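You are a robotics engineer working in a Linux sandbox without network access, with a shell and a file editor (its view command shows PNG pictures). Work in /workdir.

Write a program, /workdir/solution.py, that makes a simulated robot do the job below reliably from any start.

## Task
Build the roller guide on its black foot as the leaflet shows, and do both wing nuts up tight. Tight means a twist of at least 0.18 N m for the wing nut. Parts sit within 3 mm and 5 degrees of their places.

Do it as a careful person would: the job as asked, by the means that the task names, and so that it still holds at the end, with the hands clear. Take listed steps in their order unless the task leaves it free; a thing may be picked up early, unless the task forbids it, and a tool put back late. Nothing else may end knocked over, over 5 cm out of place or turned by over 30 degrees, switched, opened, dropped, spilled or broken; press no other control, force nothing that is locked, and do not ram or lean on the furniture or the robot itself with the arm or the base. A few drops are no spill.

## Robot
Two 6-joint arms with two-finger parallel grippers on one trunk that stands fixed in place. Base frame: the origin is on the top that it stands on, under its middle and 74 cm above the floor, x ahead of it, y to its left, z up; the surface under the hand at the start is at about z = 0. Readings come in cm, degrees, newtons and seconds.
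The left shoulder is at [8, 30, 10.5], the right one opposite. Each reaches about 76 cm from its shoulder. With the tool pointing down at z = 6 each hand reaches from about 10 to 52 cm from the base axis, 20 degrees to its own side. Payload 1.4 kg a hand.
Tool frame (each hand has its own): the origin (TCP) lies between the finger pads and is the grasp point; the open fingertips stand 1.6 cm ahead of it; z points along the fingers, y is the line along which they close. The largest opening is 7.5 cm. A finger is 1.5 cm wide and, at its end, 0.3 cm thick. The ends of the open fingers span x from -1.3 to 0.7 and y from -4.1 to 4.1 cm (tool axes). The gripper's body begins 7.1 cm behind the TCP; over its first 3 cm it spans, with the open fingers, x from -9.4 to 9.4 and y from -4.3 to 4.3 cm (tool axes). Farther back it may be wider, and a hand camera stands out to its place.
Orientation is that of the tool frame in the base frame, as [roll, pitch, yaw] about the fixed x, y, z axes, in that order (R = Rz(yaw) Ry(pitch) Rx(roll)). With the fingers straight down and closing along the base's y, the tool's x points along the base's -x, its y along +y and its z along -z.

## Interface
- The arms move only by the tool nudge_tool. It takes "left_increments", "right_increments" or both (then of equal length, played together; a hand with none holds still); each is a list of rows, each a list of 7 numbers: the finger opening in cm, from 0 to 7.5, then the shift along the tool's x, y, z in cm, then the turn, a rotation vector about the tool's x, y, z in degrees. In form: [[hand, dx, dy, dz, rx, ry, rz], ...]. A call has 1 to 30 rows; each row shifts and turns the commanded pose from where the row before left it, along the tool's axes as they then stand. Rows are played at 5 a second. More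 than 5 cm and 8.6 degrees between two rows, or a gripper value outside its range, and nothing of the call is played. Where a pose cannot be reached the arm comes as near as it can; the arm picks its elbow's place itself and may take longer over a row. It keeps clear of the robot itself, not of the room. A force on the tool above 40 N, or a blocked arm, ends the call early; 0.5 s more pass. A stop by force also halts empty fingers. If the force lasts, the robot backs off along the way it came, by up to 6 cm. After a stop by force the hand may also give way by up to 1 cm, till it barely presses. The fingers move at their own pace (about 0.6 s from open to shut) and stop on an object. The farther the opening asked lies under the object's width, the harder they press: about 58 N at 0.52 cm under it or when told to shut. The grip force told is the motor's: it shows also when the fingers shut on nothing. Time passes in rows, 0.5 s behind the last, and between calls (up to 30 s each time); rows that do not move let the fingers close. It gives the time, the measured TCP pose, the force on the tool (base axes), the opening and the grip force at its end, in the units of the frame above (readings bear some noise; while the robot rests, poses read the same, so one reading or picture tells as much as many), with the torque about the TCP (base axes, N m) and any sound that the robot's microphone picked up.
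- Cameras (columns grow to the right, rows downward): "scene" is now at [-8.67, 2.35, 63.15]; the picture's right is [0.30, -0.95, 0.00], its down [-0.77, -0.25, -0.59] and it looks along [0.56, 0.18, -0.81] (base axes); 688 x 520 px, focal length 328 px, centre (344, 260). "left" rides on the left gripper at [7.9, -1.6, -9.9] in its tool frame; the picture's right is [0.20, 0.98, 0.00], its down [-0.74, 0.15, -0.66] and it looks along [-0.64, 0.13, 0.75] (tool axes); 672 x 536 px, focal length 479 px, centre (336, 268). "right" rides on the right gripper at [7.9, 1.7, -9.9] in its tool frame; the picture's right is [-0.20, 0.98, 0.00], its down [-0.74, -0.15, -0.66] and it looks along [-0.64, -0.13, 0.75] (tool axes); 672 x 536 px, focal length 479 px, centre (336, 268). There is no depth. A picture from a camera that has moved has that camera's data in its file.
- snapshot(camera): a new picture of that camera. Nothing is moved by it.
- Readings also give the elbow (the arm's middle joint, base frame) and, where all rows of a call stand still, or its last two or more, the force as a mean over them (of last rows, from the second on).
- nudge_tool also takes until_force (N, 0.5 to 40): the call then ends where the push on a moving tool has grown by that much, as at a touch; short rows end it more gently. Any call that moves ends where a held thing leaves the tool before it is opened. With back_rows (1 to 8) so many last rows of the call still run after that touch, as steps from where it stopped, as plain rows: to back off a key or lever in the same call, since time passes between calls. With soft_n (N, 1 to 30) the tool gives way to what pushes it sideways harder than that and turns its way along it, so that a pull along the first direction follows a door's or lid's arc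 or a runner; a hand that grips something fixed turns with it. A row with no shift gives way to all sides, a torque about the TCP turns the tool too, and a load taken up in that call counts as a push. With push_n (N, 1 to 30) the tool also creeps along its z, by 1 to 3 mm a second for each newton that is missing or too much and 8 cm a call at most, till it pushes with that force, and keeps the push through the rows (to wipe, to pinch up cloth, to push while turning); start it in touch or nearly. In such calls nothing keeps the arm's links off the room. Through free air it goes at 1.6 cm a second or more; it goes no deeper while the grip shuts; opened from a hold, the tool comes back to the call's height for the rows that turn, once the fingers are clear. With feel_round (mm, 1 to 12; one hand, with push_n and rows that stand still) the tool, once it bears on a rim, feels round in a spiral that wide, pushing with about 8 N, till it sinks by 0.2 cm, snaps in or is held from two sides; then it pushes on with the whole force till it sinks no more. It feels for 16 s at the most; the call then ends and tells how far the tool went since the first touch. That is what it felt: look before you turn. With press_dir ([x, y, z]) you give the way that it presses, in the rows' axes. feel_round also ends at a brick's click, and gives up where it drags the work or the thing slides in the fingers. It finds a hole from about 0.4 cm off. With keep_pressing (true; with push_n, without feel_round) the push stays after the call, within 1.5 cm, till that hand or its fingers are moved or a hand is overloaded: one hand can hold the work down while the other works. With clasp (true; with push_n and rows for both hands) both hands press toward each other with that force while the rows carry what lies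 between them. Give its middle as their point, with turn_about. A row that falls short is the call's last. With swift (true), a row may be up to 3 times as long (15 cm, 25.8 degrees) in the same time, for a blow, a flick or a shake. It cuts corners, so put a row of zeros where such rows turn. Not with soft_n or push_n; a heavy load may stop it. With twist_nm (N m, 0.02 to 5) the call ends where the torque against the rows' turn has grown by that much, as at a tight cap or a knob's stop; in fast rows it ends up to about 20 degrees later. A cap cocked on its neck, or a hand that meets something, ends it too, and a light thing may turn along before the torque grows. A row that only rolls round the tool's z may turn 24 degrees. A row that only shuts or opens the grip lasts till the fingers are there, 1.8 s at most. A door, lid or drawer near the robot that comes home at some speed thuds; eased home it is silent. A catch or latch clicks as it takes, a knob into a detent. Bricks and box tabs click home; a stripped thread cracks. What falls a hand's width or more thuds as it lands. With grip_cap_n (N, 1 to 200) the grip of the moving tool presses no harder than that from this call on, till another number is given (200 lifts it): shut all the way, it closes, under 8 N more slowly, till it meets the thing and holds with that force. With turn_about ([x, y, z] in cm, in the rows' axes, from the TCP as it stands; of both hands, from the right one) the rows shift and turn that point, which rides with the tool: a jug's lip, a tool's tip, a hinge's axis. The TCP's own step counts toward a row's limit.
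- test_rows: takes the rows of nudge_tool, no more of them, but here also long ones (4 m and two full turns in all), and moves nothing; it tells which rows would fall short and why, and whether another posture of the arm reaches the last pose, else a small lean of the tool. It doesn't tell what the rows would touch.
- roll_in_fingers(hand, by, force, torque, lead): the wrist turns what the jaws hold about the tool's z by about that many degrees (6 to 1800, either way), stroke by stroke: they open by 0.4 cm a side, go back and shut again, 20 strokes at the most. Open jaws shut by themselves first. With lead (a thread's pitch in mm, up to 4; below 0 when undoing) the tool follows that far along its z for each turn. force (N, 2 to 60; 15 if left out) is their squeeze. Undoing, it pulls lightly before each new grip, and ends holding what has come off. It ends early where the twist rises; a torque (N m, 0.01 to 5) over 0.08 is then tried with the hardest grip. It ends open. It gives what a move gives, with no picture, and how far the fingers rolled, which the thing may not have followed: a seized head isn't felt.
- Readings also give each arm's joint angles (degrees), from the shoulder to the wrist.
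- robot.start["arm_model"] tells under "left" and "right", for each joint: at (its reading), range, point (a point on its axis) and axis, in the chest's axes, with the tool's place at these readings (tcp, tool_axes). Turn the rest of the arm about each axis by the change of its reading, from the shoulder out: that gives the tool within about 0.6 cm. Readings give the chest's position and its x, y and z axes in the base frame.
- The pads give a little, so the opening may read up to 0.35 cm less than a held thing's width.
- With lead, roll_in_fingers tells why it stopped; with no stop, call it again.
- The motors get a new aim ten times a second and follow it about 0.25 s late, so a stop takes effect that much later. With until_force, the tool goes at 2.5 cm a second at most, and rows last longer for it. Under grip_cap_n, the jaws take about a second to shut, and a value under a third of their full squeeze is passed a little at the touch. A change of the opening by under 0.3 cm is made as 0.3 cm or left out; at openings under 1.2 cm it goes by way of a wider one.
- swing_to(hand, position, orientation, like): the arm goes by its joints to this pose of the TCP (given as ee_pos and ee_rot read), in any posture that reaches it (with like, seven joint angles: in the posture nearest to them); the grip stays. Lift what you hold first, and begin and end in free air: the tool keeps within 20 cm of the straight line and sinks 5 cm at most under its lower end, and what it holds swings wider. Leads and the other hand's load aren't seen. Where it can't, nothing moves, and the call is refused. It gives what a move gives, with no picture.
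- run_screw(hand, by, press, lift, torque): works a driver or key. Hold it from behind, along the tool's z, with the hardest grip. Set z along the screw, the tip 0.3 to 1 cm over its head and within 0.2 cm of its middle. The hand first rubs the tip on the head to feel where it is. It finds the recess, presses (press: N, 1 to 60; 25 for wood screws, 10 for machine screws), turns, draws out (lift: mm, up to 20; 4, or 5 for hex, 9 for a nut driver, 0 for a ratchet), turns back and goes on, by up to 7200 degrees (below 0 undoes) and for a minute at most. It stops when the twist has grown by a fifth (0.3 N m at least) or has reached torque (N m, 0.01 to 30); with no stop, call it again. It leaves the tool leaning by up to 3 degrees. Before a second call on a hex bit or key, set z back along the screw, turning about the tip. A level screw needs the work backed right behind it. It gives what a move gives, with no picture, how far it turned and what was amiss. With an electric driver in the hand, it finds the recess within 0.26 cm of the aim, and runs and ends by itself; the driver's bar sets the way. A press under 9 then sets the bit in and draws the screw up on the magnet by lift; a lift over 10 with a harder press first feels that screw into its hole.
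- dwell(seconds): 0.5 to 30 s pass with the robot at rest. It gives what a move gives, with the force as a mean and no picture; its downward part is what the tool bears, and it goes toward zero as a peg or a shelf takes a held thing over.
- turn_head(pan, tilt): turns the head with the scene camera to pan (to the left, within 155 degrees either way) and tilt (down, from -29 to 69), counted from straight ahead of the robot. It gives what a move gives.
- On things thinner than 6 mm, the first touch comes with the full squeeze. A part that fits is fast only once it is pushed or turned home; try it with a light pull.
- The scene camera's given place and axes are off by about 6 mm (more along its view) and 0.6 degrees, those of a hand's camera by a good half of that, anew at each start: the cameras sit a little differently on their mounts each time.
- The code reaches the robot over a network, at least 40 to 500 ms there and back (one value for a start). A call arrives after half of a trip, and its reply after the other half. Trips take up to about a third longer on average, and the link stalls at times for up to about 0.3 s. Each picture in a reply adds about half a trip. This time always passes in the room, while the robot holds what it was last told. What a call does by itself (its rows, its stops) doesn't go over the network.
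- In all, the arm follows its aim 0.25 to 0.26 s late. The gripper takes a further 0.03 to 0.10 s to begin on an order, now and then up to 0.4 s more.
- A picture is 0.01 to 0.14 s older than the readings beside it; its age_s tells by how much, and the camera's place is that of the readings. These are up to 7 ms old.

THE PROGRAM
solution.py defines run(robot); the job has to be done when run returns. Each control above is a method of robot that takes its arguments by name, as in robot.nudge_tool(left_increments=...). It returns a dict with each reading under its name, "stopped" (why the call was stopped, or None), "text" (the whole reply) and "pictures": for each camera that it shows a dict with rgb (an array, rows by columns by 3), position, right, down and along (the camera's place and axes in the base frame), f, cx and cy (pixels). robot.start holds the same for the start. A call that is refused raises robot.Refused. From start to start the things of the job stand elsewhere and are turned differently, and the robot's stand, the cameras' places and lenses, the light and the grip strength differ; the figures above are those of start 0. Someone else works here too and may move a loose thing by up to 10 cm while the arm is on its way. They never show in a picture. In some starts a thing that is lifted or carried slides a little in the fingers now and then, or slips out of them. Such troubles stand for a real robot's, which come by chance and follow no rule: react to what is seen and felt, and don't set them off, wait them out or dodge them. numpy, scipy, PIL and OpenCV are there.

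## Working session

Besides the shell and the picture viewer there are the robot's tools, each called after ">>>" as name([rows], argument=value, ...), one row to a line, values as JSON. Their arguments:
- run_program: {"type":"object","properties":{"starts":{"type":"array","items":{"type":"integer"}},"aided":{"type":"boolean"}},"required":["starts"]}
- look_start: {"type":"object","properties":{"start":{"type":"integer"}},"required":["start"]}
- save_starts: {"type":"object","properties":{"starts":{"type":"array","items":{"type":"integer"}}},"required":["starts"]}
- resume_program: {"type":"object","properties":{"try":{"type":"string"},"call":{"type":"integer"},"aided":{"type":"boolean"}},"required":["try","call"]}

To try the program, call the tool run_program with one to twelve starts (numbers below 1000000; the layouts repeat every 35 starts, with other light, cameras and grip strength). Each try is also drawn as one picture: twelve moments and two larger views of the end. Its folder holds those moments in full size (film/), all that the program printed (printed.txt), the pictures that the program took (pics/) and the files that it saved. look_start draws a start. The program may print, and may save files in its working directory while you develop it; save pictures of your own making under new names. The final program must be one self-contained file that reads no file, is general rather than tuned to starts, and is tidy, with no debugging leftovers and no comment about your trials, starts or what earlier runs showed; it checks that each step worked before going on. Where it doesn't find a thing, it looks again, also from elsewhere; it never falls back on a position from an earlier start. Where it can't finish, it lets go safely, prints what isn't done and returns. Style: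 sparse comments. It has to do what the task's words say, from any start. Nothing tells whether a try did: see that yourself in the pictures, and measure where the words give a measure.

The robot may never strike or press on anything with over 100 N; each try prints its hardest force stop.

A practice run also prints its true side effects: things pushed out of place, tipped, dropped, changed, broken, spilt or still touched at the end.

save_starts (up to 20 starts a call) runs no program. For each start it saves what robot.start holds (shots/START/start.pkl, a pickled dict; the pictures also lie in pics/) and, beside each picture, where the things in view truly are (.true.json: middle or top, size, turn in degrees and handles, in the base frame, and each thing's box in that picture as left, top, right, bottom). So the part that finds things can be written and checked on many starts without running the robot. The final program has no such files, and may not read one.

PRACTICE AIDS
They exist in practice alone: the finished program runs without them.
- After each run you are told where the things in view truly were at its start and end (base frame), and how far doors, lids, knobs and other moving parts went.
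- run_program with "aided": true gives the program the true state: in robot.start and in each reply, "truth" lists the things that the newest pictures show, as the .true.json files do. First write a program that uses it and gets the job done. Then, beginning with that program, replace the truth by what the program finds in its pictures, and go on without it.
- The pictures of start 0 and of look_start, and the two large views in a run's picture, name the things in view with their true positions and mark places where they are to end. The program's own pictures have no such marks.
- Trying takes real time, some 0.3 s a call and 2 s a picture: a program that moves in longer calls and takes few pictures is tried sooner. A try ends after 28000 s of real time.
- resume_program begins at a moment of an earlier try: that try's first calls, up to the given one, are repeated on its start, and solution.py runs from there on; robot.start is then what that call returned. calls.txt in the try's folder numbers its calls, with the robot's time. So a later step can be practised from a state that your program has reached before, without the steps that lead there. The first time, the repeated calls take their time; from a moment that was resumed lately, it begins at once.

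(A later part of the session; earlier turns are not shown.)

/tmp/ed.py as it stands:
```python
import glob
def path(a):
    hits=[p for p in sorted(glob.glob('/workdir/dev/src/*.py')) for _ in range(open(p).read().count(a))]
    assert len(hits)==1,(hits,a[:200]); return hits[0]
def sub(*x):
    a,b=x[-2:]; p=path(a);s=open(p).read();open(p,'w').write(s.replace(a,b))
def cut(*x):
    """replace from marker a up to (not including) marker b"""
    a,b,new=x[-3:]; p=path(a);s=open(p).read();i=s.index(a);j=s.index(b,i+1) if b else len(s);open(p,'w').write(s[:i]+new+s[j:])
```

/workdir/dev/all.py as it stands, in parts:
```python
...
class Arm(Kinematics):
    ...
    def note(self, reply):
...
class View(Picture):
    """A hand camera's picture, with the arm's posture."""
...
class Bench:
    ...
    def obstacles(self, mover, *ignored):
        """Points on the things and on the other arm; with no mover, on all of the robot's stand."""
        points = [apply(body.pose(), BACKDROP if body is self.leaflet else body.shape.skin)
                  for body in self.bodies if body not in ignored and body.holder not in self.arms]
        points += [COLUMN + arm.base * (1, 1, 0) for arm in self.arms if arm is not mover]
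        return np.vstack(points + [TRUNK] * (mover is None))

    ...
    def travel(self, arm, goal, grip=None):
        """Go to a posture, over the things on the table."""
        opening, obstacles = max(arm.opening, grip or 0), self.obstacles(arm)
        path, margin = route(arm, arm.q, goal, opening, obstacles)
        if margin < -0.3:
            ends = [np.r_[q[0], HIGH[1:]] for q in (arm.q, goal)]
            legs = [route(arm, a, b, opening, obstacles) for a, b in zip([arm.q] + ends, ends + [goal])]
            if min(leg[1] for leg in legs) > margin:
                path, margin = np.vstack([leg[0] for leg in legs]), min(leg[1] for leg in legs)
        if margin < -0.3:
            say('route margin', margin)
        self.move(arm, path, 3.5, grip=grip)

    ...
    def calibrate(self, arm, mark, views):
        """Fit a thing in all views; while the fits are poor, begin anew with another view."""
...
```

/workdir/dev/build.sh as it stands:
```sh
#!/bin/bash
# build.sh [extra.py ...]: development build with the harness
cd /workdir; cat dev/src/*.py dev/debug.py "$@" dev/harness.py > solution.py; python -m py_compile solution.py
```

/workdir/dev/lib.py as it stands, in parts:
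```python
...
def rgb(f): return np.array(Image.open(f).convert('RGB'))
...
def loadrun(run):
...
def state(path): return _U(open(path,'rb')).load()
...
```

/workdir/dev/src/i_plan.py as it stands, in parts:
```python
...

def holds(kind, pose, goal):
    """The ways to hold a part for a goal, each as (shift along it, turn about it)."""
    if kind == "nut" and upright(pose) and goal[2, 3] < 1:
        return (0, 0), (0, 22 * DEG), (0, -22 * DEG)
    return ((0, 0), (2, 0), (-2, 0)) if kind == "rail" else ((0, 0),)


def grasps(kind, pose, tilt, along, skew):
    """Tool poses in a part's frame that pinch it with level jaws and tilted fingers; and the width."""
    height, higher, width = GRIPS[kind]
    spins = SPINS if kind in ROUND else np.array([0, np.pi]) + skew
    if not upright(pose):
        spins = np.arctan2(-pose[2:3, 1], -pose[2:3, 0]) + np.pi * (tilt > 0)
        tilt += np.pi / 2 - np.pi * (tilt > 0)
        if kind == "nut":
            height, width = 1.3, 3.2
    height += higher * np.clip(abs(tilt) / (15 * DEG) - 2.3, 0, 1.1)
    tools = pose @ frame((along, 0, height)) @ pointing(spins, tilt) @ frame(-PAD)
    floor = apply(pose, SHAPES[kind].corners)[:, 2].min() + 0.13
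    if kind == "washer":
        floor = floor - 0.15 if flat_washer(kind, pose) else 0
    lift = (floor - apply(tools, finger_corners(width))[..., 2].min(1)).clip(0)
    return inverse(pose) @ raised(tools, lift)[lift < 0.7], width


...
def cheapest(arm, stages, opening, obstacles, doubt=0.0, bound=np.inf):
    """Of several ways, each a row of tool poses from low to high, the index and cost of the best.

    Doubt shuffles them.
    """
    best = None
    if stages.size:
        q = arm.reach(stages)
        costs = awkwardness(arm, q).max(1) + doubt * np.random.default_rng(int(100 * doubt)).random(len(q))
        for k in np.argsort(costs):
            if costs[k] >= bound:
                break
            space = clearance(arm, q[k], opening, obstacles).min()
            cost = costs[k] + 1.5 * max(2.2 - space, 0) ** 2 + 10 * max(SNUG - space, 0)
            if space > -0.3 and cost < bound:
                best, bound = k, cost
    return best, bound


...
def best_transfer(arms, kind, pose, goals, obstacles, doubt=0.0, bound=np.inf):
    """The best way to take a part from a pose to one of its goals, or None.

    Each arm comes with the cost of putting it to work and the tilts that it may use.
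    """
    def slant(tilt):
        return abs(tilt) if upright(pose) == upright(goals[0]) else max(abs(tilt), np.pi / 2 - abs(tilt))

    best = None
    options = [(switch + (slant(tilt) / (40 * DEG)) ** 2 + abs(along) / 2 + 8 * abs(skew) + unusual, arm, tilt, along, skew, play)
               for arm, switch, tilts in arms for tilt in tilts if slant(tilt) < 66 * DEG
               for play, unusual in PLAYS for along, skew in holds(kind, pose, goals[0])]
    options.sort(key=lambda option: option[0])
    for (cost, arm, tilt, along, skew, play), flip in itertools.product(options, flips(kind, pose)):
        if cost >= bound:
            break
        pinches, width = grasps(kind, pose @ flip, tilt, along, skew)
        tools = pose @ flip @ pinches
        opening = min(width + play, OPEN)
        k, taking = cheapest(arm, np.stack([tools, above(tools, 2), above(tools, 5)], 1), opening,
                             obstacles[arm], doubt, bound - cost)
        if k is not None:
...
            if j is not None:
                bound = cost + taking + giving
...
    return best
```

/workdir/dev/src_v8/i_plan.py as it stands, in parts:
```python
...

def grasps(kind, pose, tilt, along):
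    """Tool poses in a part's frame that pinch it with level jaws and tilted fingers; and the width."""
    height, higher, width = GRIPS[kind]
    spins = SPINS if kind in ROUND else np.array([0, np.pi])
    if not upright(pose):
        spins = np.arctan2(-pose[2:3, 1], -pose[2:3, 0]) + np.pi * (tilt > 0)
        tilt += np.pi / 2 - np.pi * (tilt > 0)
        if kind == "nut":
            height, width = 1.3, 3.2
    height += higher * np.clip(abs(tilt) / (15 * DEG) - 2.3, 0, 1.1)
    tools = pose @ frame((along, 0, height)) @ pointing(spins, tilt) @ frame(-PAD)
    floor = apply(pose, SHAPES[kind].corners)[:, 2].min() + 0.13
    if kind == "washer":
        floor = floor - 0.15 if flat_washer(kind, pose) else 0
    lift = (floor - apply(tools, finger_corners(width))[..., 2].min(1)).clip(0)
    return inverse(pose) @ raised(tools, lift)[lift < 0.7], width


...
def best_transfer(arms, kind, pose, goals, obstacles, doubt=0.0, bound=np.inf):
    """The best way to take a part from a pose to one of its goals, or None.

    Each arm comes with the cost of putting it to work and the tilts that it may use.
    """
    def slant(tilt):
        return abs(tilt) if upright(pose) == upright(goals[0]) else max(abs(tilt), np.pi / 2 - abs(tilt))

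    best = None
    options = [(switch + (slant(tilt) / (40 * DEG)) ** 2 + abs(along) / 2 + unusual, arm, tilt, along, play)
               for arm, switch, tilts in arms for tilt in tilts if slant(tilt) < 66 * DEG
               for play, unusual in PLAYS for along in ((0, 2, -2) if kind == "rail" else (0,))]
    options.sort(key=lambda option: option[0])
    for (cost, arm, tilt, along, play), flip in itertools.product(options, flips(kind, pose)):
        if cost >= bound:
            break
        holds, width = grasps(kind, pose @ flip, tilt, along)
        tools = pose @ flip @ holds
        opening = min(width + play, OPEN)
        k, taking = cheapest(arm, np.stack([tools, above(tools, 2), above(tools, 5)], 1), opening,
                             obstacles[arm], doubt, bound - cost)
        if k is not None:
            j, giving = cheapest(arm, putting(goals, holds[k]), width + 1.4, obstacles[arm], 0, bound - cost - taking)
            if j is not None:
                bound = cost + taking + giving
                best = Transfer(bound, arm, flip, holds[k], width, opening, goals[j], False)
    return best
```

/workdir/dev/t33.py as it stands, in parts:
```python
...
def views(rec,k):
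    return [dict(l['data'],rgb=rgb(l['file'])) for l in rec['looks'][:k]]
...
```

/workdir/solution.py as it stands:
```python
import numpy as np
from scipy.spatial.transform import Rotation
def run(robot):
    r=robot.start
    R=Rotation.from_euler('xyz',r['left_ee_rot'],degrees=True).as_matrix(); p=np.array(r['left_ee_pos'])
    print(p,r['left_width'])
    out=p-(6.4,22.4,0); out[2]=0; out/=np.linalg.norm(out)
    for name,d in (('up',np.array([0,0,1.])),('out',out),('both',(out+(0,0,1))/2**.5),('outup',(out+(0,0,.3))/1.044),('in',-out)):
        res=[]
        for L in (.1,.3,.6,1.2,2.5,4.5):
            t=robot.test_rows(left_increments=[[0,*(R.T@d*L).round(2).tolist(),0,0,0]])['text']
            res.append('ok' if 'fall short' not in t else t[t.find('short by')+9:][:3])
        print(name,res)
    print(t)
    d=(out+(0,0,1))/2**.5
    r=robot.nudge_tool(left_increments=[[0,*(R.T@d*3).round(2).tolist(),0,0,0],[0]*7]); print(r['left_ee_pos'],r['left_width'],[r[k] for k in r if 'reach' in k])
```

```bash
cd /workdir/dev; cat > /tmp/e3.py <<'E'
from ed import *
cut('def holds(kind, pose, goal):','def grasps(','')
sub('def grasps(kind, pose, tilt, along, skew):','def grasps(kind, pose, tilt, along):')
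sub('np.array([0, np.pi]) + skew','np.array([0, np.pi])')
sub(' + 8 * abs(skew) + unusual, arm, tilt, along, skew, play)',' + unusual, arm, tilt, along, play)')
sub('for along, skew in holds(kind, pose, goals[0])]','for along in ((0, 2, -2) if kind == "rail" else (0,))]')
sub('for (cost, arm, tilt, along, skew, play), flip','for (cost, arm, tilt, along, play), flip')
sub('pose @ flip, tilt, along, skew)','pose @ flip, tilt, along)')
sub('opening, obstacles = max(arm.opening, grip or 0), self.obstacles(arm)','opening, obstacles = grip or arm.opening, self.obstacles(arm)')
sub('''            if space > -0.3 and cost < bound:''','''            if space > -0.3 - 0.15 * doubt and cost < bound:''')
E
python /tmp/e3.py; diff <(cat src_v8/i_plan.py) src/i_plan.py; cat dry.py; cat t83.py | head -3; cat > t90.py <<'E'
"""calibrate offline: replay run to call n (v8), then use the new calibrate"""
from lib import *
run,st,arm_i,n0=sys.argv[1],sys.argv[2],int(sys.argv[3]),int(sys.argv[4])
j=state(f'/workdir/runs/{run}/state{st}.pkl'); L,P=loadrun('/workdir/runs/'+run); arm=j.arms[arm_i]; views=[]
for d in [d for d in P if d['n']>=n0][:7]:
    arm.note(d['rd']); views.append(View({'pictures':{arm.name:dict(d,rgb=rgb(d['file']))}},arm))
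j.calibrate(arm,j.foot,views)
E
ls ../runs/036_start18/state3*; python t90.py 036_start18 313 1 318
```

```text
94c94
<             if space > -0.3 and cost < bound:
---
>             if space > -0.3 - 0.15 * doubt and cost < bound:
154,155c154,155
<         holds, width = grasps(kind, pose @ flip, tilt, along)
<         tools = pose @ flip @ holds
---
>         pinches, width = grasps(kind, pose @ flip, tilt, along)
>         tools = pose @ flip @ pinches
160c160
<             j, giving = cheapest(arm, putting(goals, holds[k]), width + 1.4, obstacles[arm], 0, bound - cost - taking)
---
>             j, giving = cheapest(arm, putting(goals, pinches[k]), width + 1.4, obstacles[arm], 0, bound - cost - taking)
163c163
<                 best = Transfer(bound, arm, flip, holds[k], width, opening, goals[j], False)
---
>                 best = Transfer(bound, arm, flip, pinches[k], width, opening, goals[j], False)
"""dry run: ideal perception, kinematic robot with friction play"""
import sys; sys.path.insert(0,'dev')
import lib
from t18 import *
import types, traceback
OUT=[]
def _say(*a): OUT.append(' '.join('%.2f'%x if isinstance(x,float) else str(x) for x in a))
lib.say=_say; lib.truly=lambda *a:None
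class Fake:
    class Refused(Exception):pass
    def __init__(s,st):
        s.start=st; s.k={h:Kinematics(st,h,Belief()) for h in('left','right')}
        s.C={h:k.read_pose(st) for h,k in s.k.items()}; s.q={h:k.joints(s.C[h]) for h,k in s.k.items()}
        s.w={'left':7.5,'right':7.5}; s.t=0; s.n=0; s.pics=0; s.target=0; s.twist=0
    def reply(s,short=False):
        s.n+=1; r={'stopped':None}
        if short: r['hand out of reach']=1
        for h,k in s.k.items():
            T=k.nominal(s.q[h]); r.update({h+'_ee_pos':T[:3,3],h+'_ee_rot':Rotation.from_matrix(T[:3,:3]).as_euler('xyz',degrees=True),h+'_width':s.w[h],h+'_contact_force':[0,0,0],h+'_wrist_torque':[0,0,s.twist],h+'_joint angles':[0]*7})
        return r
    def swing_to(s,hand,position,orientation,like):
        s.C[hand]=frame(position,Rotation.from_euler('xyz',orientation,degrees=True).as_matrix()); s.q[hand]=s.k[hand].joints(s.C[hand]); s.t+=1; return s.reply()
    def nudge_tool(s,**kw):
        short=False
        for h,k in s.k.items():
            for r in kw.get(h+'_increments',[]):
                assert norm(np.array(r[1:4]))<=5 and norm(np.array(r[4:]))<=8.6 and 0<=r[0]<=7.5,r
                s.C[h]=s.C[h]@small(np.array(r[1:])*np.repeat([1,DEG],3)); a=k.joints(s.C[h]); s.t+=.2
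                over=np.maximum(a-k.high,k.low-a)
                if over.max()>3*DEG or norm(gap(k.nominal(a),s.C[h])[:3])>1: short=True; _say('SHORT',(over/DEG).round(),norm(gap(k.nominal(a),s.C[h])[:3]))
                if self_gap(k,a,s.w[h])+k.shyness<0: short=True; _say('SHORT guard',self_gap(k,a,s.w[h])+k.shyness)
                s.q[h]=s.q[h].clip(a-FRICTION_LAG,a+FRICTION_LAG).clip(k.low,k.high); s.w[h]=r[0] or s.target
        s.t+=.8; return s.reply(short)
GOODFIT=types.SimpleNamespace(score=np.float64(.9),share=np.float64(1),length=np.float64(300))
class Dry(Job):
    def survey(s):
        for a in s.arms: s.park(a)
        if s.foot: return
        s.leaflet=s.add('leaflet',s.L,slack(.1))
        for k,P in s.T:
            if k=='foot': s.enter(Sighting(3,k,P),.1)
            else: s.add(k,P,slack(.1),trust=3)
    def spot(s,*a): pass
    def reconsider(s,*a): pass
    def look(s,arm): s.robot.pics+=1; s.robot.t+=.3
    def track(s,view,body,*d,wary=False): return GOODFIT
    def clasp(s,part,tr): s.robot.target=tr.width-.1; return Job.clasp(s,part,tr)
    def half_turn(s,arm,nut,stroke):
        s.robot.target=1.25; s.robot.twist=.6*(nut.turned>11.5*np.pi); return Job.half_turn(s,arm,nut,stroke)
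def holders(s):
    out=[]
    for t in truth(s):
        if t['name']=='thrust washer' and 'b' not in out: pass
    return out
if __name__=='__main__':
  for s in (map(int,sys.argv[1:]) if sys.argv[1:] else range(35)):
    OUT.clear(); st=start(s); r=Fake(st); t=time.time(); j=Dry(r); j.T=layout(s); j.L=find_leaflet(Picture(st['pictures']['scene']))[1]
    n={k:sum(x.kind==k for x in SEATS)-sum(x[0]==k for x in j.T) for k in GRIPS}
    res='done'; rng=np.random.default_rng(s)
    for k,v in n.items():
        for _ in range(v if k!='axle' else 0):
            while True:
                p=np.r_[rng.uniform(12,50),rng.uniform(-25,45),0]
                if min(norm(apply(P,SHAPES[q].skin)-p).min() for q,P in j.T)>3+SHAPES[k].radius and apply(inverse(j.L),p[None])[0,0]<-6 and min(norm(p-a.base) for a in j.arms)>18: break
            j.T.append((k,standing(*p,rng.uniform(0,3))))
    if n['axle']:
        j.T=[e for e in j.T if e[0]!='axle']+[('axle',standing(40+4.5*i,-30,.4)) for i in range(3)]
    import os
    for k in os.environ.get('LIE','').split():
        i=[i for i,e in enumerate(j.T) if e[0]==k][0]; del j.T[i]
        while True:
            p=np.r_[rng.uniform(8,60),rng.uniform(-25,50),0]
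            if min(norm(apply(P,SHAPES[q].skin)-p).min() for q,P in j.T)>.5+SHAPES[k].radius and apply(inverse(j.L),p[None])[0,0]<-6 and min(norm(p-a.base) for a in j.arms)>16 and norm(p)>14: break
        j.T.append((k,standing(*p,rng.uniform(0,6.3))@postures(k)[-1][0]))
    try: j.build(); j.stand_clear()
    except Setback as e: res='FAIL %s'%e
    except Exception: res=traceback.format_exc()[-700:]
    open('/tmp/dry%d.txt'%s,'w').write('\n'.join(OUT))
    ev=[o[:60] for o in OUT if o.startswith(('SETB','slide','route','SHORT'))]
    print(s,res,'%.0fs sim %.0f calls %d pics %d asks %d relays %d'%(time.time()-t,r.t,r.n,r.pics,getattr(r,'asks',0),sum(o.startswith('set down') for o in OUT)),*list(dict.fromkeys(ev))[:4],sep=' | ',flush=True)
from lib import *
for run,st,n in (('036_start12','177',204),('036_start1',None,215)):
    run='/workdir/runs/'+run
../runs/036_start18/state313.pkl
   see foot 0.58/1067/3.2 [ 0.4  1.5 -0.  -0.  -0.  -0.1] 
   see foot 0.38/1009/1.5 [0. 0. 0. 0. 0. 0.] 
   see foot 0.38/979/1.5 [0. 0. 0. 0. 0. 0.] 
   see foot 0.56/1219/4.9 [-0.   0.8 -0.  -0.   0.  -0.2] 
   see foot 0.58/855/2.9 [ 0.4  0.2 -0.   0.  -0.  -0.2] 
   see foot 0.64/1387/5.2 [ 0.2 -0.1  0.   0.  -0.  -0. ] 
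   see foot 0.56/1553/3.0 [ 0.2 -0.   0.  -0.   0.  -0.1] 
calibrated 0 0.53
   see foot 0.85/1404/2.3 [ 0.3  0.9 -0.   0.  -0.  -0.1] 
   see foot 0.91/1222/1.8 [ 0.3  0.2 -0.  -0.   0.  -0.2] 
   see foot 0.85/1008/2.3 [-0.   0.1 -0.   0.  -0.   0. ] 
   see foot 0.83/776/1.2 [ 0.2  0.1 -0.   0.  -0.  -0.1] 
   see foot 0.76/1390/2.1 [ 0.  0. -0.  0. -0.  0.] 
   see foot 0.83/1502/1.8 [ 0. -0. -0. -0. -0. -0.] 
   see foot 0.87/1226/2.3 [-0.  0.  0.  0.  0.  0.] 
calibrated 1 0.84
```

```bash
cd /workdir; sed -i 's/def look(s,arm): s.robot.pics+=1; s.robot.t+=.3/def look(s,arm): s.robot.pics+=1; s.robot.t+=.3; return types.SimpleNamespace(q=arm.q)/' dev/dry.py; export OMP_NUM_THREADS=1; (python dev/dry.py 12 29 5 & python dev/dry.py 1 0 26; wait) 2>&1 | cut -c1-400
```

```text
1 | done | 29s sim 1161 calls 460 pics 165 asks 0 relays 0
0 | done | 27s sim 1186 calls 472 pics 169 asks 0 relays 1
26 | done | 29s sim 1222 calls 468 pics 172 asks 0 relays 0
12 | done | 131s sim 1221 calls 476 pics 171 asks 0 relays 0 | SHORT guard -0.13 | SETBACK the left arm was stopped: hand out of reach
29 | done | 29s sim 1218 calls 467 pics 172 asks 0 relays 0
5 | done | 24s sim 1259 calls 483 pics 176 asks 0 relays 1
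```

```bash
cd /workdir; cp -r dev/src dev/src_v9; dev/build.sh; grep -B3 -A3 SHORT /tmp/dry12.txt | cut -c1-150
```

```text
replan left cost 17.4 tilt 20 goal [28.952  0.779  4.   ]
at grasp [-0.142  0.721 -0.   ]
shut 1.30 [0 0 0]
SHORT guard -0.13
SETBACK the left arm was stopped: hand out of reach
   miss [ 0.   0.  76.1 -0.   0. ]
   miss [-0.6 -1.4 71.   0.9  2. ]
```

>>> run_program(starts=[82,71,99,88,93,91,101,75,95,96,104,102], aided=true)

```text
start 82: the program ran to its end; ended at 1577 s after 744 calls; force stops 0; side effects: none; picture: runs/038_start82/film.png
truly, at the start (base frame, cm): guide foot middle [29.7, 4.3, 3.4], turned 78.0 degrees; steel axle middle [53.0, 34.8, 3.1], turned -105.0 degrees; thrust washer middle [34.6, 37.8, 1.9], turned -88.0 degrees; bronze bush middle [9.8, 19.8, 1.4], turned 60.0 degrees; guide roller middle [40.9, 15.9, 1.3], turned -140.0 degrees; steel axle middle [51.8, 30.5, 3.1], turned -105.0 degrees; thrust washer middle [34.8, 32.8, 1.9], turned -88.0 degrees; bronze bush middle [21.5, 18.0, 1.4], turned 103.0 degrees; guide roller middle [24.9, -18.8, 1.3], turned -102.0 degrees; steel axle middle [50.7, 26.1, 3.1], turned -105.0 degrees; thrust washer middle [35.0, 27.9, 1.9], turned -88.0 degrees; bronze bush middle [52.8, -1.0, 1.4], turned 136.0 degrees; guide roller middle [15.2, -8.9, 1.3], turned 93.0 degrees; top rail middle [50.3, -21.7, 0.6], turned -83.0 degrees; spacer middle [27.0, -25.2, 1.6], turned 17.0 degrees; spacer middle [28.2, -36.3, 1.6], turned 166.0 degrees
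truly, at the end (base frame, cm): guide foot middle [30.0, 4.4, 3.4], turned 71.0 degrees; steel axle middle [31.2, 7.8, 3.1], turned 146.0 degrees; guide roller middle [28.8, 1.0, 3.2], turned 128.0 degrees; steel axle middle [30.0, 4.4, 3.1], turned -154.0 degrees; guide roller middle [31.2, 7.8, 3.2], turned -139.0 degrees; guide roller middle [30.0, 4.4, 3.2], turned 46.0 degrees; top rail middle [30.0, 4.4, 5.4], turned -109.0 degrees; spacer middle [32.0, 10.3, 3.2], turned -113.0 degrees; wing nut middle [28.0, -1.6, 6.8], turned 153.0 degrees; wing nut middle [32.0, 10.3, 6.8], turned 3.0 degrees
The guide is built and both nuts are tight.
744 1577 cpu 259.75

start 71: the program ran to its end; ended at 1669 s after 718 calls; force stops 0; side effects: none; picture: runs/038_start71/film.png
truly, at the start (base frame, cm): guide foot middle [33.6, 28.8, 3.4], turned -69.0 degrees; steel axle middle [49.3, 51.9, 3.1], turned -83.0 degrees; thrust washer middle [32.8, 54.1, 1.9], turned -91.0 degrees; bronze bush middle [48.1, 23.5, 1.4], turned 39.0 degrees; guide roller middle [25.9, -7.0, 1.3], turned -50.0 degrees; steel axle middle [49.8, 47.4, 3.1], turned -83.0 degrees; thrust washer middle [32.7, 49.1, 1.9], turned -91.0 degrees; bronze bush middle [24.7, 56.0, 1.4], turned -134.0 degrees; guide roller middle [24.2, 9.9, 1.3], turned 67.0 degrees; steel axle middle [50.3, 43.0, 3.1], turned -83.0 degrees; thrust washer middle [32.6, 44.1, 1.9], turned -91.0 degrees; guide roller middle [44.1, 18.6, 1.3], turned -80.0 degrees; top rail middle [55.9, -3.3, 0.6], turned -5.0 degrees; spacer middle [28.0, 14.4, 1.6], turned 13.0 degrees; spacer middle [40.9, 6.6, 1.6], turned -78.0 degrees; wing nut middle [20.7, -13.8, 0.9], turned -164.0 degrees
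truly, at the end (base frame, cm): guide foot middle [33.0, 28.9, 3.4], turned -70.0 degrees; guide roller middle [31.8, 32.3, 3.2], turned -59.0 degrees; steel axle middle [31.8, 32.3, 3.1], turned -176.0 degrees; guide roller middle [34.3, 25.5, 3.2], turned 58.0 degrees; steel axle middle [33.1, 28.9, 3.1], turned -115.0 degrees; guide roller middle [33.1, 28.9, 3.2], turned -134.0 degrees; top rail middle [33.1, 28.9, 5.4], turned -71.0 degrees; spacer middle [31.0, 34.8, 3.2], turned -71.0 degrees; wing nut middle [30.9, 34.8, 6.8], turned 49.0 degrees
The guide is built and both nuts are tight.
718 1669 cpu 176.11

start 99: the program ran to its end; ended at 1438 s after 709 calls; force stops 0; side effects: none; picture: runs/038_start99/film.png
truly, at the start (base frame, cm): guide foot middle [30.4, 6.2, 3.4], turned -157.0 degrees; steel axle middle [45.0, 36.5, 3.1], turned -91.0 degrees; thrust washer middle [27.8, 30.4, 1.9], turned -96.0 degrees; bronze bush middle [40.1, 21.7, 1.4], turned -178.0 degrees; guide roller middle [29.2, -31.5, 1.3], turned 132.0 degrees; steel axle middle [44.9, 32.0, 3.1], turned -91.0 degrees; thrust washer middle [27.3, 25.4, 1.9], turned -96.0 degrees; bronze bush middle [43.1, 7.8, 1.4], turned 13.0 degrees; guide roller middle [40.5, -32.8, 1.3], turned 24.0 degrees; steel axle middle [44.8, 27.5, 3.1], turned -91.0 degrees; thrust washer middle [26.7, 20.4, 1.9], turned -96.0 degrees; bronze bush middle [9.0, 14.9, 1.4], turned 22.0 degrees; top rail middle [46.7, -8.0, 0.6], turned -108.0 degrees; spacer middle [25.0, -4.2, 1.6], turned 11.0 degrees; spacer middle [39.0, -13.0, 1.6], turned 139.0 degrees; wing nut middle [12.8, -6.6, 0.9], turned -131.0 degrees
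truly, at the end (base frame, cm): guide foot middle [30.1, 6.5, 3.4], turned -157.0 degrees; steel axle middle [26.8, 5.1, 3.1], turned -72.0 degrees; guide roller middle [33.4, 7.8, 3.2], turned 159.0 degrees; steel axle middle [30.1, 6.5, 3.1], turned -142.0 degrees; guide roller middle [30.1, 6.4, 3.2], turned 46.0 degrees; steel axle middle [33.4, 7.9, 3.1], turned -143.0 degrees; guide roller middle [26.8, 5.1, 3.2], turned -30.0 degrees; top rail middle [30.1, 6.5, 5.4], turned -157.0 degrees; spacer middle [24.3, 4.1, 3.2], turned -154.0 degrees; wing nut middle [35.9, 9.0, 6.8], turned 4.0 degrees; wing nut middle [24.3, 4.1, 6.8], turned 163.0 degrees
The guide is built and both nuts are tight.
709 1438 cpu 223.46

start 88: the program ran to its end; ended at 1386 s after 720 calls; force stops 0; side effects: none; picture: runs/038_start88/film.png
truly, at the start (base frame, cm): guide foot middle [24.5, 12.1, 3.4], turned 100.0 degrees; steel axle middle [45.5, 48.4, 3.1], turned -81.0 degrees; bronze bush middle [25.0, 55.0, 1.4], turned 58.0 degrees; guide roller middle [23.1, -27.8, 1.3], turned 154.0 degrees; steel axle middle [46.2, 43.9, 3.1], turned -81.0 degrees; thrust washer middle [28.0, 40.7, 1.9], turned -91.0 degrees; bronze bush middle [32.2, 25.5, 1.4], turned 121.0 degrees; guide roller middle [28.5, -16.8, 1.3], turned 67.0 degrees; steel axle middle [47.0, 39.5, 3.1], turned -81.0 degrees; thrust washer middle [27.9, 35.7, 1.9], turned -91.0 degrees; bronze bush middle [42.0, 32.7, 1.4], turned -21.0 degrees; guide roller middle [43.2, -9.4, 1.3], turned -153.0 degrees; top rail middle [41.0, 21.9, 0.6], turned -88.0 degrees; spacer middle [48.1, 14.0, 1.6], turned 47.0 degrees; spacer middle [42.0, -27.0, 1.6], turned 174.0 degrees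; wing nut middle [36.1, -14.2, 0.9], turned -138.0 degrees
truly, at the end (base frame, cm): guide foot middle [30.8, 6.1, 3.4], turned 24.0 degrees; steel axle middle [27.5, 4.6, 3.1], turned 114.0 degrees; guide roller middle [34.0, 7.6, 3.2], turned 89.0 degrees; steel axle middle [34.0, 7.6, 3.1], turned 116.0 degrees; guide roller middle [27.5, 4.6, 3.2], turned -13.0 degrees; steel axle middle [30.8, 6.1, 3.1], turned 160.0 degrees; guide roller middle [30.7, 6.1, 3.2], turned 115.0 degrees; top rail middle [30.7, 6.1, 5.4], turned -156.0 degrees; spacer middle [25.0, 3.5, 3.2], turned -20.0 degrees; spacer middle [36.5, 8.6, 3.2], turned 166.0 degrees; wing nut middle [36.5, 8.7, 6.8], turned -72.0 degrees; wing nut middle [25.0, 3.5, 6.8], turned -96.0 degrees
The guide is built and both nuts are tight.
720 1386 cpu 108.80

start 93: the program ran to its end; ended at 1326 s after 700 calls; force stops 0; side effects: none; picture: runs/038_start93/film.png
truly, at the start (base frame, cm): guide foot middle [31.7, 19.2, 3.4], turned 3.0 degrees; steel axle middle [45.7, 42.6, 3.1], turned -95.0 degrees; bronze bush middle [42.8, 49.1, 1.4], turned -63.0 degrees; guide roller middle [32.8, -21.5, 1.3], turned -36.0 degrees; steel axle middle [45.3, 38.1, 3.1], turned -95.0 degrees; bronze bush middle [29.4, 30.3, 1.4], turned -77.0 degrees; guide roller middle [40.3, -28.4, 1.3], turned -145.0 degrees; steel axle middle [44.9, 33.6, 3.1], turned -95.0 degrees; thrust washer middle [30.1, 38.6, 1.9], turned -81.0 degrees; bronze bush middle [45.2, 25.5, 1.4], turned -143.0 degrees; guide roller middle [22.0, 6.3, 1.3], turned 113.0 degrees; top rail middle [43.0, -2.1, 0.6], turned 91.0 degrees; spacer middle [31.2, 4.6, 1.6], turned 14.0 degrees; spacer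 middle [19.0, 21.0, 1.6], turned 130.0 degrees; wing nut middle [53.7, -10.6, 0.9], turned -166.0 degrees; wing nut middle [26.0, -10.4, 0.9], turned -155.0 degrees
truly, at the end (base frame, cm): guide foot middle [31.2, 19.4, 3.4], turned 2.0 degrees; steel axle middle [34.8, 19.5, 3.1], turned -117.0 degrees; guide roller middle [31.2, 19.4, 3.2], turned 8.0 degrees; steel axle middle [31.2, 19.4, 3.1], turned 166.0 degrees; guide roller middle [27.6, 19.2, 3.2], turned -127.0 degrees; steel axle middle [27.6, 19.3, 3.1], turned -123.0 degrees; guide roller middle [34.8, 19.5, 3.2], turned 179.0 degrees; top rail middle [31.2, 19.4, 5.4], turned -178.0 degrees; spacer middle [24.9, 19.2, 3.2], turned 30.0 degrees; wing nut middle [24.9, 19.1, 6.8], turned 11.0 degrees; wing nut middle [37.5, 19.6, 6.8], turned 22.0 degrees
The guide is built and both nuts are tight.
700 1326 cpu 92.66

start 91: the program ran to its end; ended at 1595 s after 731 calls; force stops 0; side effects: none; picture: runs/038_start91/film.png
truly, at the start (base frame, cm): guide foot middle [18.9, 22.6, 3.4], turned 92.0 degrees; steel axle middle [44.7, 34.2, 3.1], turned -86.0 degrees; thrust washer middle [30.5, 34.2, 1.9], turned -97.0 degrees; guide roller middle [28.5, -24.2, 1.3], turned 147.0 degrees; steel axle middle [45.1, 29.7, 3.1], turned -86.0 degrees; thrust washer middle [29.9, 29.2, 1.9], turned -97.0 degrees; bronze bush middle [41.1, 29.6, 0.7], turned 82.0 degrees; guide roller middle [28.6, -15.6, 1.3], turned 123.0 degrees; steel axle middle [45.4, 25.2, 3.1], turned -86.0 degrees; thrust washer middle [29.3, 24.2, 1.9], turned -97.0 degrees; bronze bush middle [35.1, 29.2, 2.2], turned -110.0 degrees; guide roller middle [30.3, -2.2, 1.3], turned 144.0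 degrees; top rail middle [41.6, 8.6, 0.6], turned 121.0 degrees; spacer middle [25.1, 1.9, 1.6], turned -58.0 degrees; spacer middle [45.5, -12.5, 1.6], turned 95.0 degrees; wing nut middle [43.8, -5.0, 0.9], turned 98.0 degrees
truly, at the end (base frame, cm): guide foot middle [19.8, 13.1, 3.4], turned 92.0 degrees; steel axle middle [19.9, 13.1, 3.1], turned -104.0 degrees; guide roller middle [19.7, 16.7, 3.2], turned -119.0 degrees; steel axle middle [20.0, 9.5, 3.1], turned -103.0 degrees; guide roller middle [19.8, 13.1, 3.2], turned 81.0 degrees; steel axle middle [19.7, 16.7, 3.1], turned -73.0 degrees; guide roller middle [20.0, 9.5, 3.2], turned 100.0 degrees; top rail middle [19.9, 13.1, 5.4], turned 92.0 degrees; spacer middle [19.6, 19.4, 3.2], turned 157.0 degrees; wing nut middle [20.1, 6.8, 6.8], turned 98.0 degrees; wing nut middle [19.6, 19.4, 6.8], turned 166.0 degrees
The guide is built and both nuts are tight.
731 1595 cpu 218.81

start 101: the program ran to its end; ended at 1428 s after 695 calls; force stops 0; side effects: none; picture: runs/038_start101/film.png
truly, at the start (base frame, cm): guide foot middle [32.8, 7.0, 3.4], turned 102.0 degrees; steel axle middle [42.3, 45.1, 3.1], turned -70.0 degrees; bronze bush middle [40.2, 25.4, 1.4], turned -150.0 degrees; guide roller middle [43.6, 7.0, 1.3], turned 0.0 degrees; steel axle middle [43.9, 40.8, 3.1], turned -70.0 degrees; thrust washer middle [20.6, 36.4, 1.9], turned -69.0 degrees; bronze bush middle [18.2, 13.4, 1.4], turned 21.0 degrees; guide roller middle [7.9, 2.2, 1.3], turned -165.0 degrees; steel axle middle [45.4, 36.6, 3.1], turned -70.0 degrees; thrust washer middle [22.4, 31.8, 1.9], turned -69.0 degrees; bronze bush middle [29.1, 21.2, 1.4], turned -135.0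 degrees; guide roller middle [15.4, 4.8, 1.3], turned 23.0 degrees; top rail middle [39.6, -34.1, 0.6], turned 15.0 degrees; spacer middle [42.7, 0.6, 1.6], turned -107.0 degrees; spacer middle [18.0, -17.7, 1.6], turned 150.0 degrees; wing nut middle [40.3, -24.8, 0.9], turned 90.0 degrees
truly, at the end (base frame, cm): guide foot middle [32.6, 6.8, 3.4], turned 100.0 degrees; steel axle middle [32.6, 6.8, 3.1], turned -110.0 degrees; guide roller middle [32.6, 6.8, 3.2], turned -57.0 degrees; steel axle middle [32.0, 10.4, 3.1], turned -171.0 degrees; guide roller middle [32.0, 10.4, 3.2], turned -95.0 degrees; steel axle middle [33.2, 3.3, 3.1], turned -137.0 degrees; guide roller middle [33.2, 3.3, 3.2], turned 11.0 degrees; top rail middle [32.6, 6.8, 5.4], turned 100.0 degrees; spacer middle [33.7, 0.6, 3.2], turned -113.0 degrees; spacer middle [31.5, 13.1, 3.2], turned -170.0 degrees; wing nut middle [31.5, 13.0, 6.8], turned -173.0 degrees; wing nut middle [33.7, 0.6, 6.8], turned 81.0 degrees
The guide is built and both nuts are tight.
695 1428 cpu 102.85

start 75: the program ran to its end; ended at 1382 s after 705 calls; force stops 0; side effects: none; picture: runs/038_start75/film.png
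truly, at the start (base frame, cm): guide foot middle [26.7, 16.8, 3.4], turned 74.0 degrees; guide roller middle [24.7, -2.8, 1.3], turned 36.0 degrees; steel axle middle [43.8, 44.6, 3.1], turned -69.0 degrees; thrust washer middle [26.4, 36.0, 1.9], turned -87.0 degrees; bronze bush middle [45.8, 19.3, 1.4], turned 0.0 degrees; guide roller middle [22.6, -10.0, 1.3], turned 40.0 degrees; steel axle middle [45.4, 40.4, 3.1], turned -69.0 degrees; thrust washer middle [26.6, 31.0, 1.9], turned -87.0 degrees; bronze bush middle [44.7, 12.6, 1.4], turned 59.0 degrees; guide roller middle [41.7, -10.4, 1.3], turned 10.0 degrees; top rail middle [51.4, -22.1, 0.6], turned -133.0 degrees; spacer middle [49.1, 7.6, 1.6], turned -64.0 degrees; spacer middle [46.1, -7.1, 1.6], turned 128.0 degrees; wing nut middle [49.6, 12.6, 0.9], turned -80.0 degrees; wing nut middle [37.3, 5.6, 0.9], turned -92.0 degrees; bush board middle [29.4, 36.1, 1.0], turned -87.0 degrees
truly, at the end (base frame, cm): guide foot middle [26.4, 17.1, 3.4], turned 74.0 degrees; guide roller middle [25.4, 13.6, 3.2], turned 7.0 degrees; steel axle middle [26.4, 17.1, 3.1], turned -121.0 degrees; guide roller middle [26.4, 17.1, 3.2], turned 9.0 degrees; steel axle middle [27.4, 20.5, 3.1], turned 178.0 degrees; guide roller middle [27.4, 20.5, 3.2], turned -34.0 degrees; top rail middle [26.5, 17.1, 5.4], turned -106.0 degrees; spacer middle [24.7, 11.0, 3.2], turned -99.0 degrees; spacer middle [28.1, 23.2, 3.2], turned 112.0 degrees; wing nut middle [28.1, 23.2, 6.8], turned 20.0 degrees; wing nut middle [24.7, 11.0, 6.8], turned -8.0 degrees
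The guide is built and both nuts are tight.
705 1382 cpu 121.95

start 95: the program ran to its end; ended at 1785 s after 800 calls; force stops 0; side effects: none; picture: runs/038_start95/film.png
truly, at the start (base frame, cm): guide foot middle [36.9, 14.8, 3.4], turned 0.0 degrees; steel axle middle [47.0, 44.4, 3.1], turned -98.0 degrees; thrust washer middle [26.5, 46.9, 1.9], turned -93.0 degrees; bronze bush middle [28.5, 29.3, 1.4], turned 20.0 degrees; guide roller middle [29.8, 3.3, 1.3], turned 76.0 degrees; steel axle middle [46.4, 40.0, 3.1], turned -98.0 degrees; thrust washer middle [26.3, 41.9, 1.9], turned -93.0 degrees; guide roller middle [18.4, 18.1, 1.3], turned 47.0 degrees; steel axle middle [45.8, 35.5, 3.1], turned -98.0 degrees; thrust washer middle [26.1, 36.9, 1.9], turned -93.0 degrees; guide roller middle [16.7, 11.4, 1.3], turned 76.0 degrees; top rail middle [46.6, -9.4, 0.6], turned -49.0 degrees; spacer middle [30.8, 25.5, 1.6], turned -117.0 degrees; spacer middle [43.8, 6.1, 1.6], turned -30.0 degrees; wing nut middle [30.0, -13.0, 0.9], turned -53.0 degrees; wing nut middle [21.0, 1.4, 0.9], turned -23.0 degrees
truly, at the end (base frame, cm): guide foot middle [36.7, 13.8, 3.4], turned -13.0 degrees; guide roller middle [33.3, 14.6, 3.2], turned 78.0 degrees; guide roller middle [40.3, 13.0, 3.2], turned 64.0 degrees; guide roller middle [36.8, 13.8, 3.2], turned 123.0 degrees; top rail middle [36.8, 13.8, 5.4], turned -13.0 degrees; spacer middle [30.6, 15.3, 3.2], turned -43.0 degrees; wing nut middle [30.6, 15.3, 6.8], turned -9.0 degrees; wing nut middle [42.9, 12.4, 6.8], turned -4.0 degrees
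The guide is built and both nuts are tight.
800 1785 cpu 100.74

start 96: the program ran to its end; ended at 1464 s after 721 calls; force stops 0; side effects: none; picture: runs/038_start96/film.png
truly, at the start (base frame, cm): guide foot middle [17.6, 8.7, 3.4], turned 51.0 degrees; steel axle middle [44.6, 34.9, 3.1], turned -90.0 degrees; thrust washer middle [24.1, 34.9, 1.9], turned -52.0 degrees; bronze bush middle [36.9, 8.0, 1.4], turned -86.0 degrees; guide roller middle [30.3, -31.0, 1.3], turned 98.0 degrees; steel axle middle [44.6, 30.4, 3.1], turned -90.0 degrees; thrust washer middle [27.1, 31.0, 1.9], turned -52.0 degrees; bronze bush middle [37.0, 12.7, 1.4], turned 11.0 degrees; steel axle middle [44.6, 25.9, 3.1], turned -90.0 degrees; thrust washer middle [30.2, 27.0, 1.9], turned -52.0 degrees; bronze bush middle [43.8, -5.0, 1.4], turned 162.0 degrees; guide roller middle [43.4, -26.4, 1.3], turned 105.0 degrees; top rail middle [51.2, -16.9, 0.6], turned 72.0 degrees; spacer middle [45.3, 2.9, 1.6], turned 101.0 degrees; spacer middle [32.3, -4.4, 1.6], turned 94.0 degrees; wing nut middle [59.6, -28.5, 0.9], turned -48.0 degrees
truly, at the end (base frame, cm): guide foot middle [17.6, 9.1, 3.4], turned 49.0 degrees; steel axle middle [20.0, 11.8, 3.1], turned 134.0 degrees; guide roller middle [15.2, 6.3, 3.2], turned 147.0 degrees; steel axle middle [17.6, 9.0, 3.1], turned -146.0 degrees; guide roller middle [20.0, 11.7, 3.2], turned -57.0 degrees; guide roller middle [17.6, 9.1, 3.2], turned 161.0 degrees; top rail middle [17.6, 9.0, 5.4], turned 49.0 degrees; spacer middle [21.8, 13.7, 3.2], turned 135.0 degrees; spacer middle [13.4, 4.3, 3.2], turned 109.0 degrees; wing nut middle [21.8, 13.8, 6.8], turned 162.0 degrees; wing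 nut middle [13.5, 4.3, 6.8], turned 139.0 degrees
The guide is built and both nuts are tight.
721 1464 cpu 128.02

start 104: the program ran to its end; ended at 1540 s after 690 calls; force stops 0; side effects: none; picture: runs/038_start104/film.png
truly, at the start (base frame, cm): guide foot middle [30.3, 14.4, 3.4], turned -91.0 degrees; steel axle middle [44.5, 39.7, 3.1], turned -109.0 degrees; thrust washer middle [26.6, 38.9, 1.9], turned -85.0 degrees; bronze bush middle [18.4, 28.6, 1.4], turned 46.0 degrees; guide roller middle [23.0, -7.7, 1.3], turned -101.0 degrees; steel axle middle [43.0, 35.5, 3.1], turned -109.0 degrees; thrust washer middle [27.0, 33.9, 1.9], turned -85.0 degrees; bronze bush middle [19.5, 23.8, 1.4], turned -161.0 degrees; guide roller middle [47.5, -14.9, 1.3], turned 64.0 degrees; steel axle middle [41.6, 31.2, 3.1], turned -109.0 degrees; thrust washer middle [27.5, 28.9, 1.9], turned -85.0 degrees; bronze bush middle [51.9, 27.0, 1.4], turned -7.0 degrees; guide roller middle [39.2, -31.4, 1.3], turned 18.0 degrees; top rail middle [50.1, -27.3, 0.6], turned 117.0 degrees; spacer middle [47.5, 11.7, 1.6], turned -4.0 degrees; spacer middle [21.0, 12.5, 1.6], turned 1.0 degrees
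truly, at the end (base frame, cm): guide foot middle [30.9, 14.3, 3.4], turned -98.0 degrees; steel axle middle [31.4, 17.8, 3.1], turned 157.0 degrees; guide roller middle [30.3, 10.7, 3.2], turned -125.0 degrees; steel axle middle [30.9, 14.3, 3.1], turned -157.0 degrees; guide roller middle [30.9, 14.3, 3.2], turned 41.0 degrees; guide roller middle [31.4, 17.8, 3.2], turned 81.0 degrees; top rail middle [30.9, 14.2, 5.4], turned -99.0 degrees; spacer middle [31.8, 20.5, 3.2], turned 18.0 degrees; spacer middle [30.0, 8.0, 3.2], turned -22.0 degrees; wing nut middle [30.0, 8.0, 6.8], turned -16.0 degrees; wing nut middle [31.8, 20.5, 6.8], turned 18.0 degrees
The guide is built and both nuts are tight.
690 1540 cpu 99.13

start 102: the program ran to its end; ended at 1797 s after 766 calls; force stops 0; side effects: none; picture: runs/038_start102/film.png
truly, at the start (base frame, cm): guide foot middle [36.9, 30.7, 3.4], turned -33.0 degrees; steel axle middle [72.2, 26.2, 3.1], turned -148.0 degrees; thrust washer middle [61.4, 38.9, 1.9], turned -136.0 degrees; bronze bush middle [61.3, 16.5, 1.4], turned 128.0 degrees; guide roller middle [52.3, 19.8, 1.3], turned 116.0 degrees; steel axle middle [68.3, 23.8, 3.1], turned -148.0 degrees; thrust washer middle [57.8, 35.4, 1.9], turned -136.0 degrees; bronze bush middle [74.4, 34.4, 1.4], turned 30.0 degrees; guide roller middle [28.5, -23.2, 1.3], turned 49.0 degrees; steel axle middle [64.5, 21.5, 3.1], turned -148.0 degrees; thrust washer middle [54.3, 31.9, 1.9], turned -136.0 degrees; bronze bush middle [48.7, 23.0, 1.4], turned 17.0 degrees; guide roller middle [25.4, 9.7, 1.3], turned 166.0 degrees; top rail middle [49.1, 7.7, 0.6], turned -129.0 degrees; spacer middle [21.9, 18.6, 1.6], turned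 -161.0 degrees; spacer middle [16.9, -3.1, 1.6], turned -152.0 degrees
truly, at the end (base frame, cm): guide foot middle [37.7, 31.8, 3.4], turned -45.0 degrees; steel axle middle [37.7, 31.8, 3.1], turned -175.0 degrees; guide roller middle [37.7, 31.8, 3.2], turned 88.0 degrees; steel axle middle [40.2, 29.3, 3.1], turned -168.0 degrees; guide roller middle [35.1, 34.3, 3.2], turned 81.0 degrees; steel axle middle [35.1, 34.3, 3.1], turned 179.0 degrees; guide roller middle [40.3, 29.3, 3.2], turned 167.0 degrees; top rail middle [37.7, 31.8, 5.4], turned 135.0 degrees; spacer middle [33.2, 36.2, 3.2], turned -76.0 degrees; wing nut middle [42.2, 27.4, 6.8], turned -159.0 degrees; wing nut middle [33.2, 36.2, 6.8], turned -146.0 degrees; collet chuck middle [-47.2, -61.0, 7.1], turned -135.0 degrees; collet chuck middle [-49.8, -53.5, 7.1], turned -135.0 degrees; collet chuck middle [-52.1, -66.0, 7.1], turned -135.0 degrees; chuck stand middle [-52.2, -61.0, 3.9], turned -135.0 degrees
The guide is built and both nuts are tight.
766 1796 cpu 131.38
```

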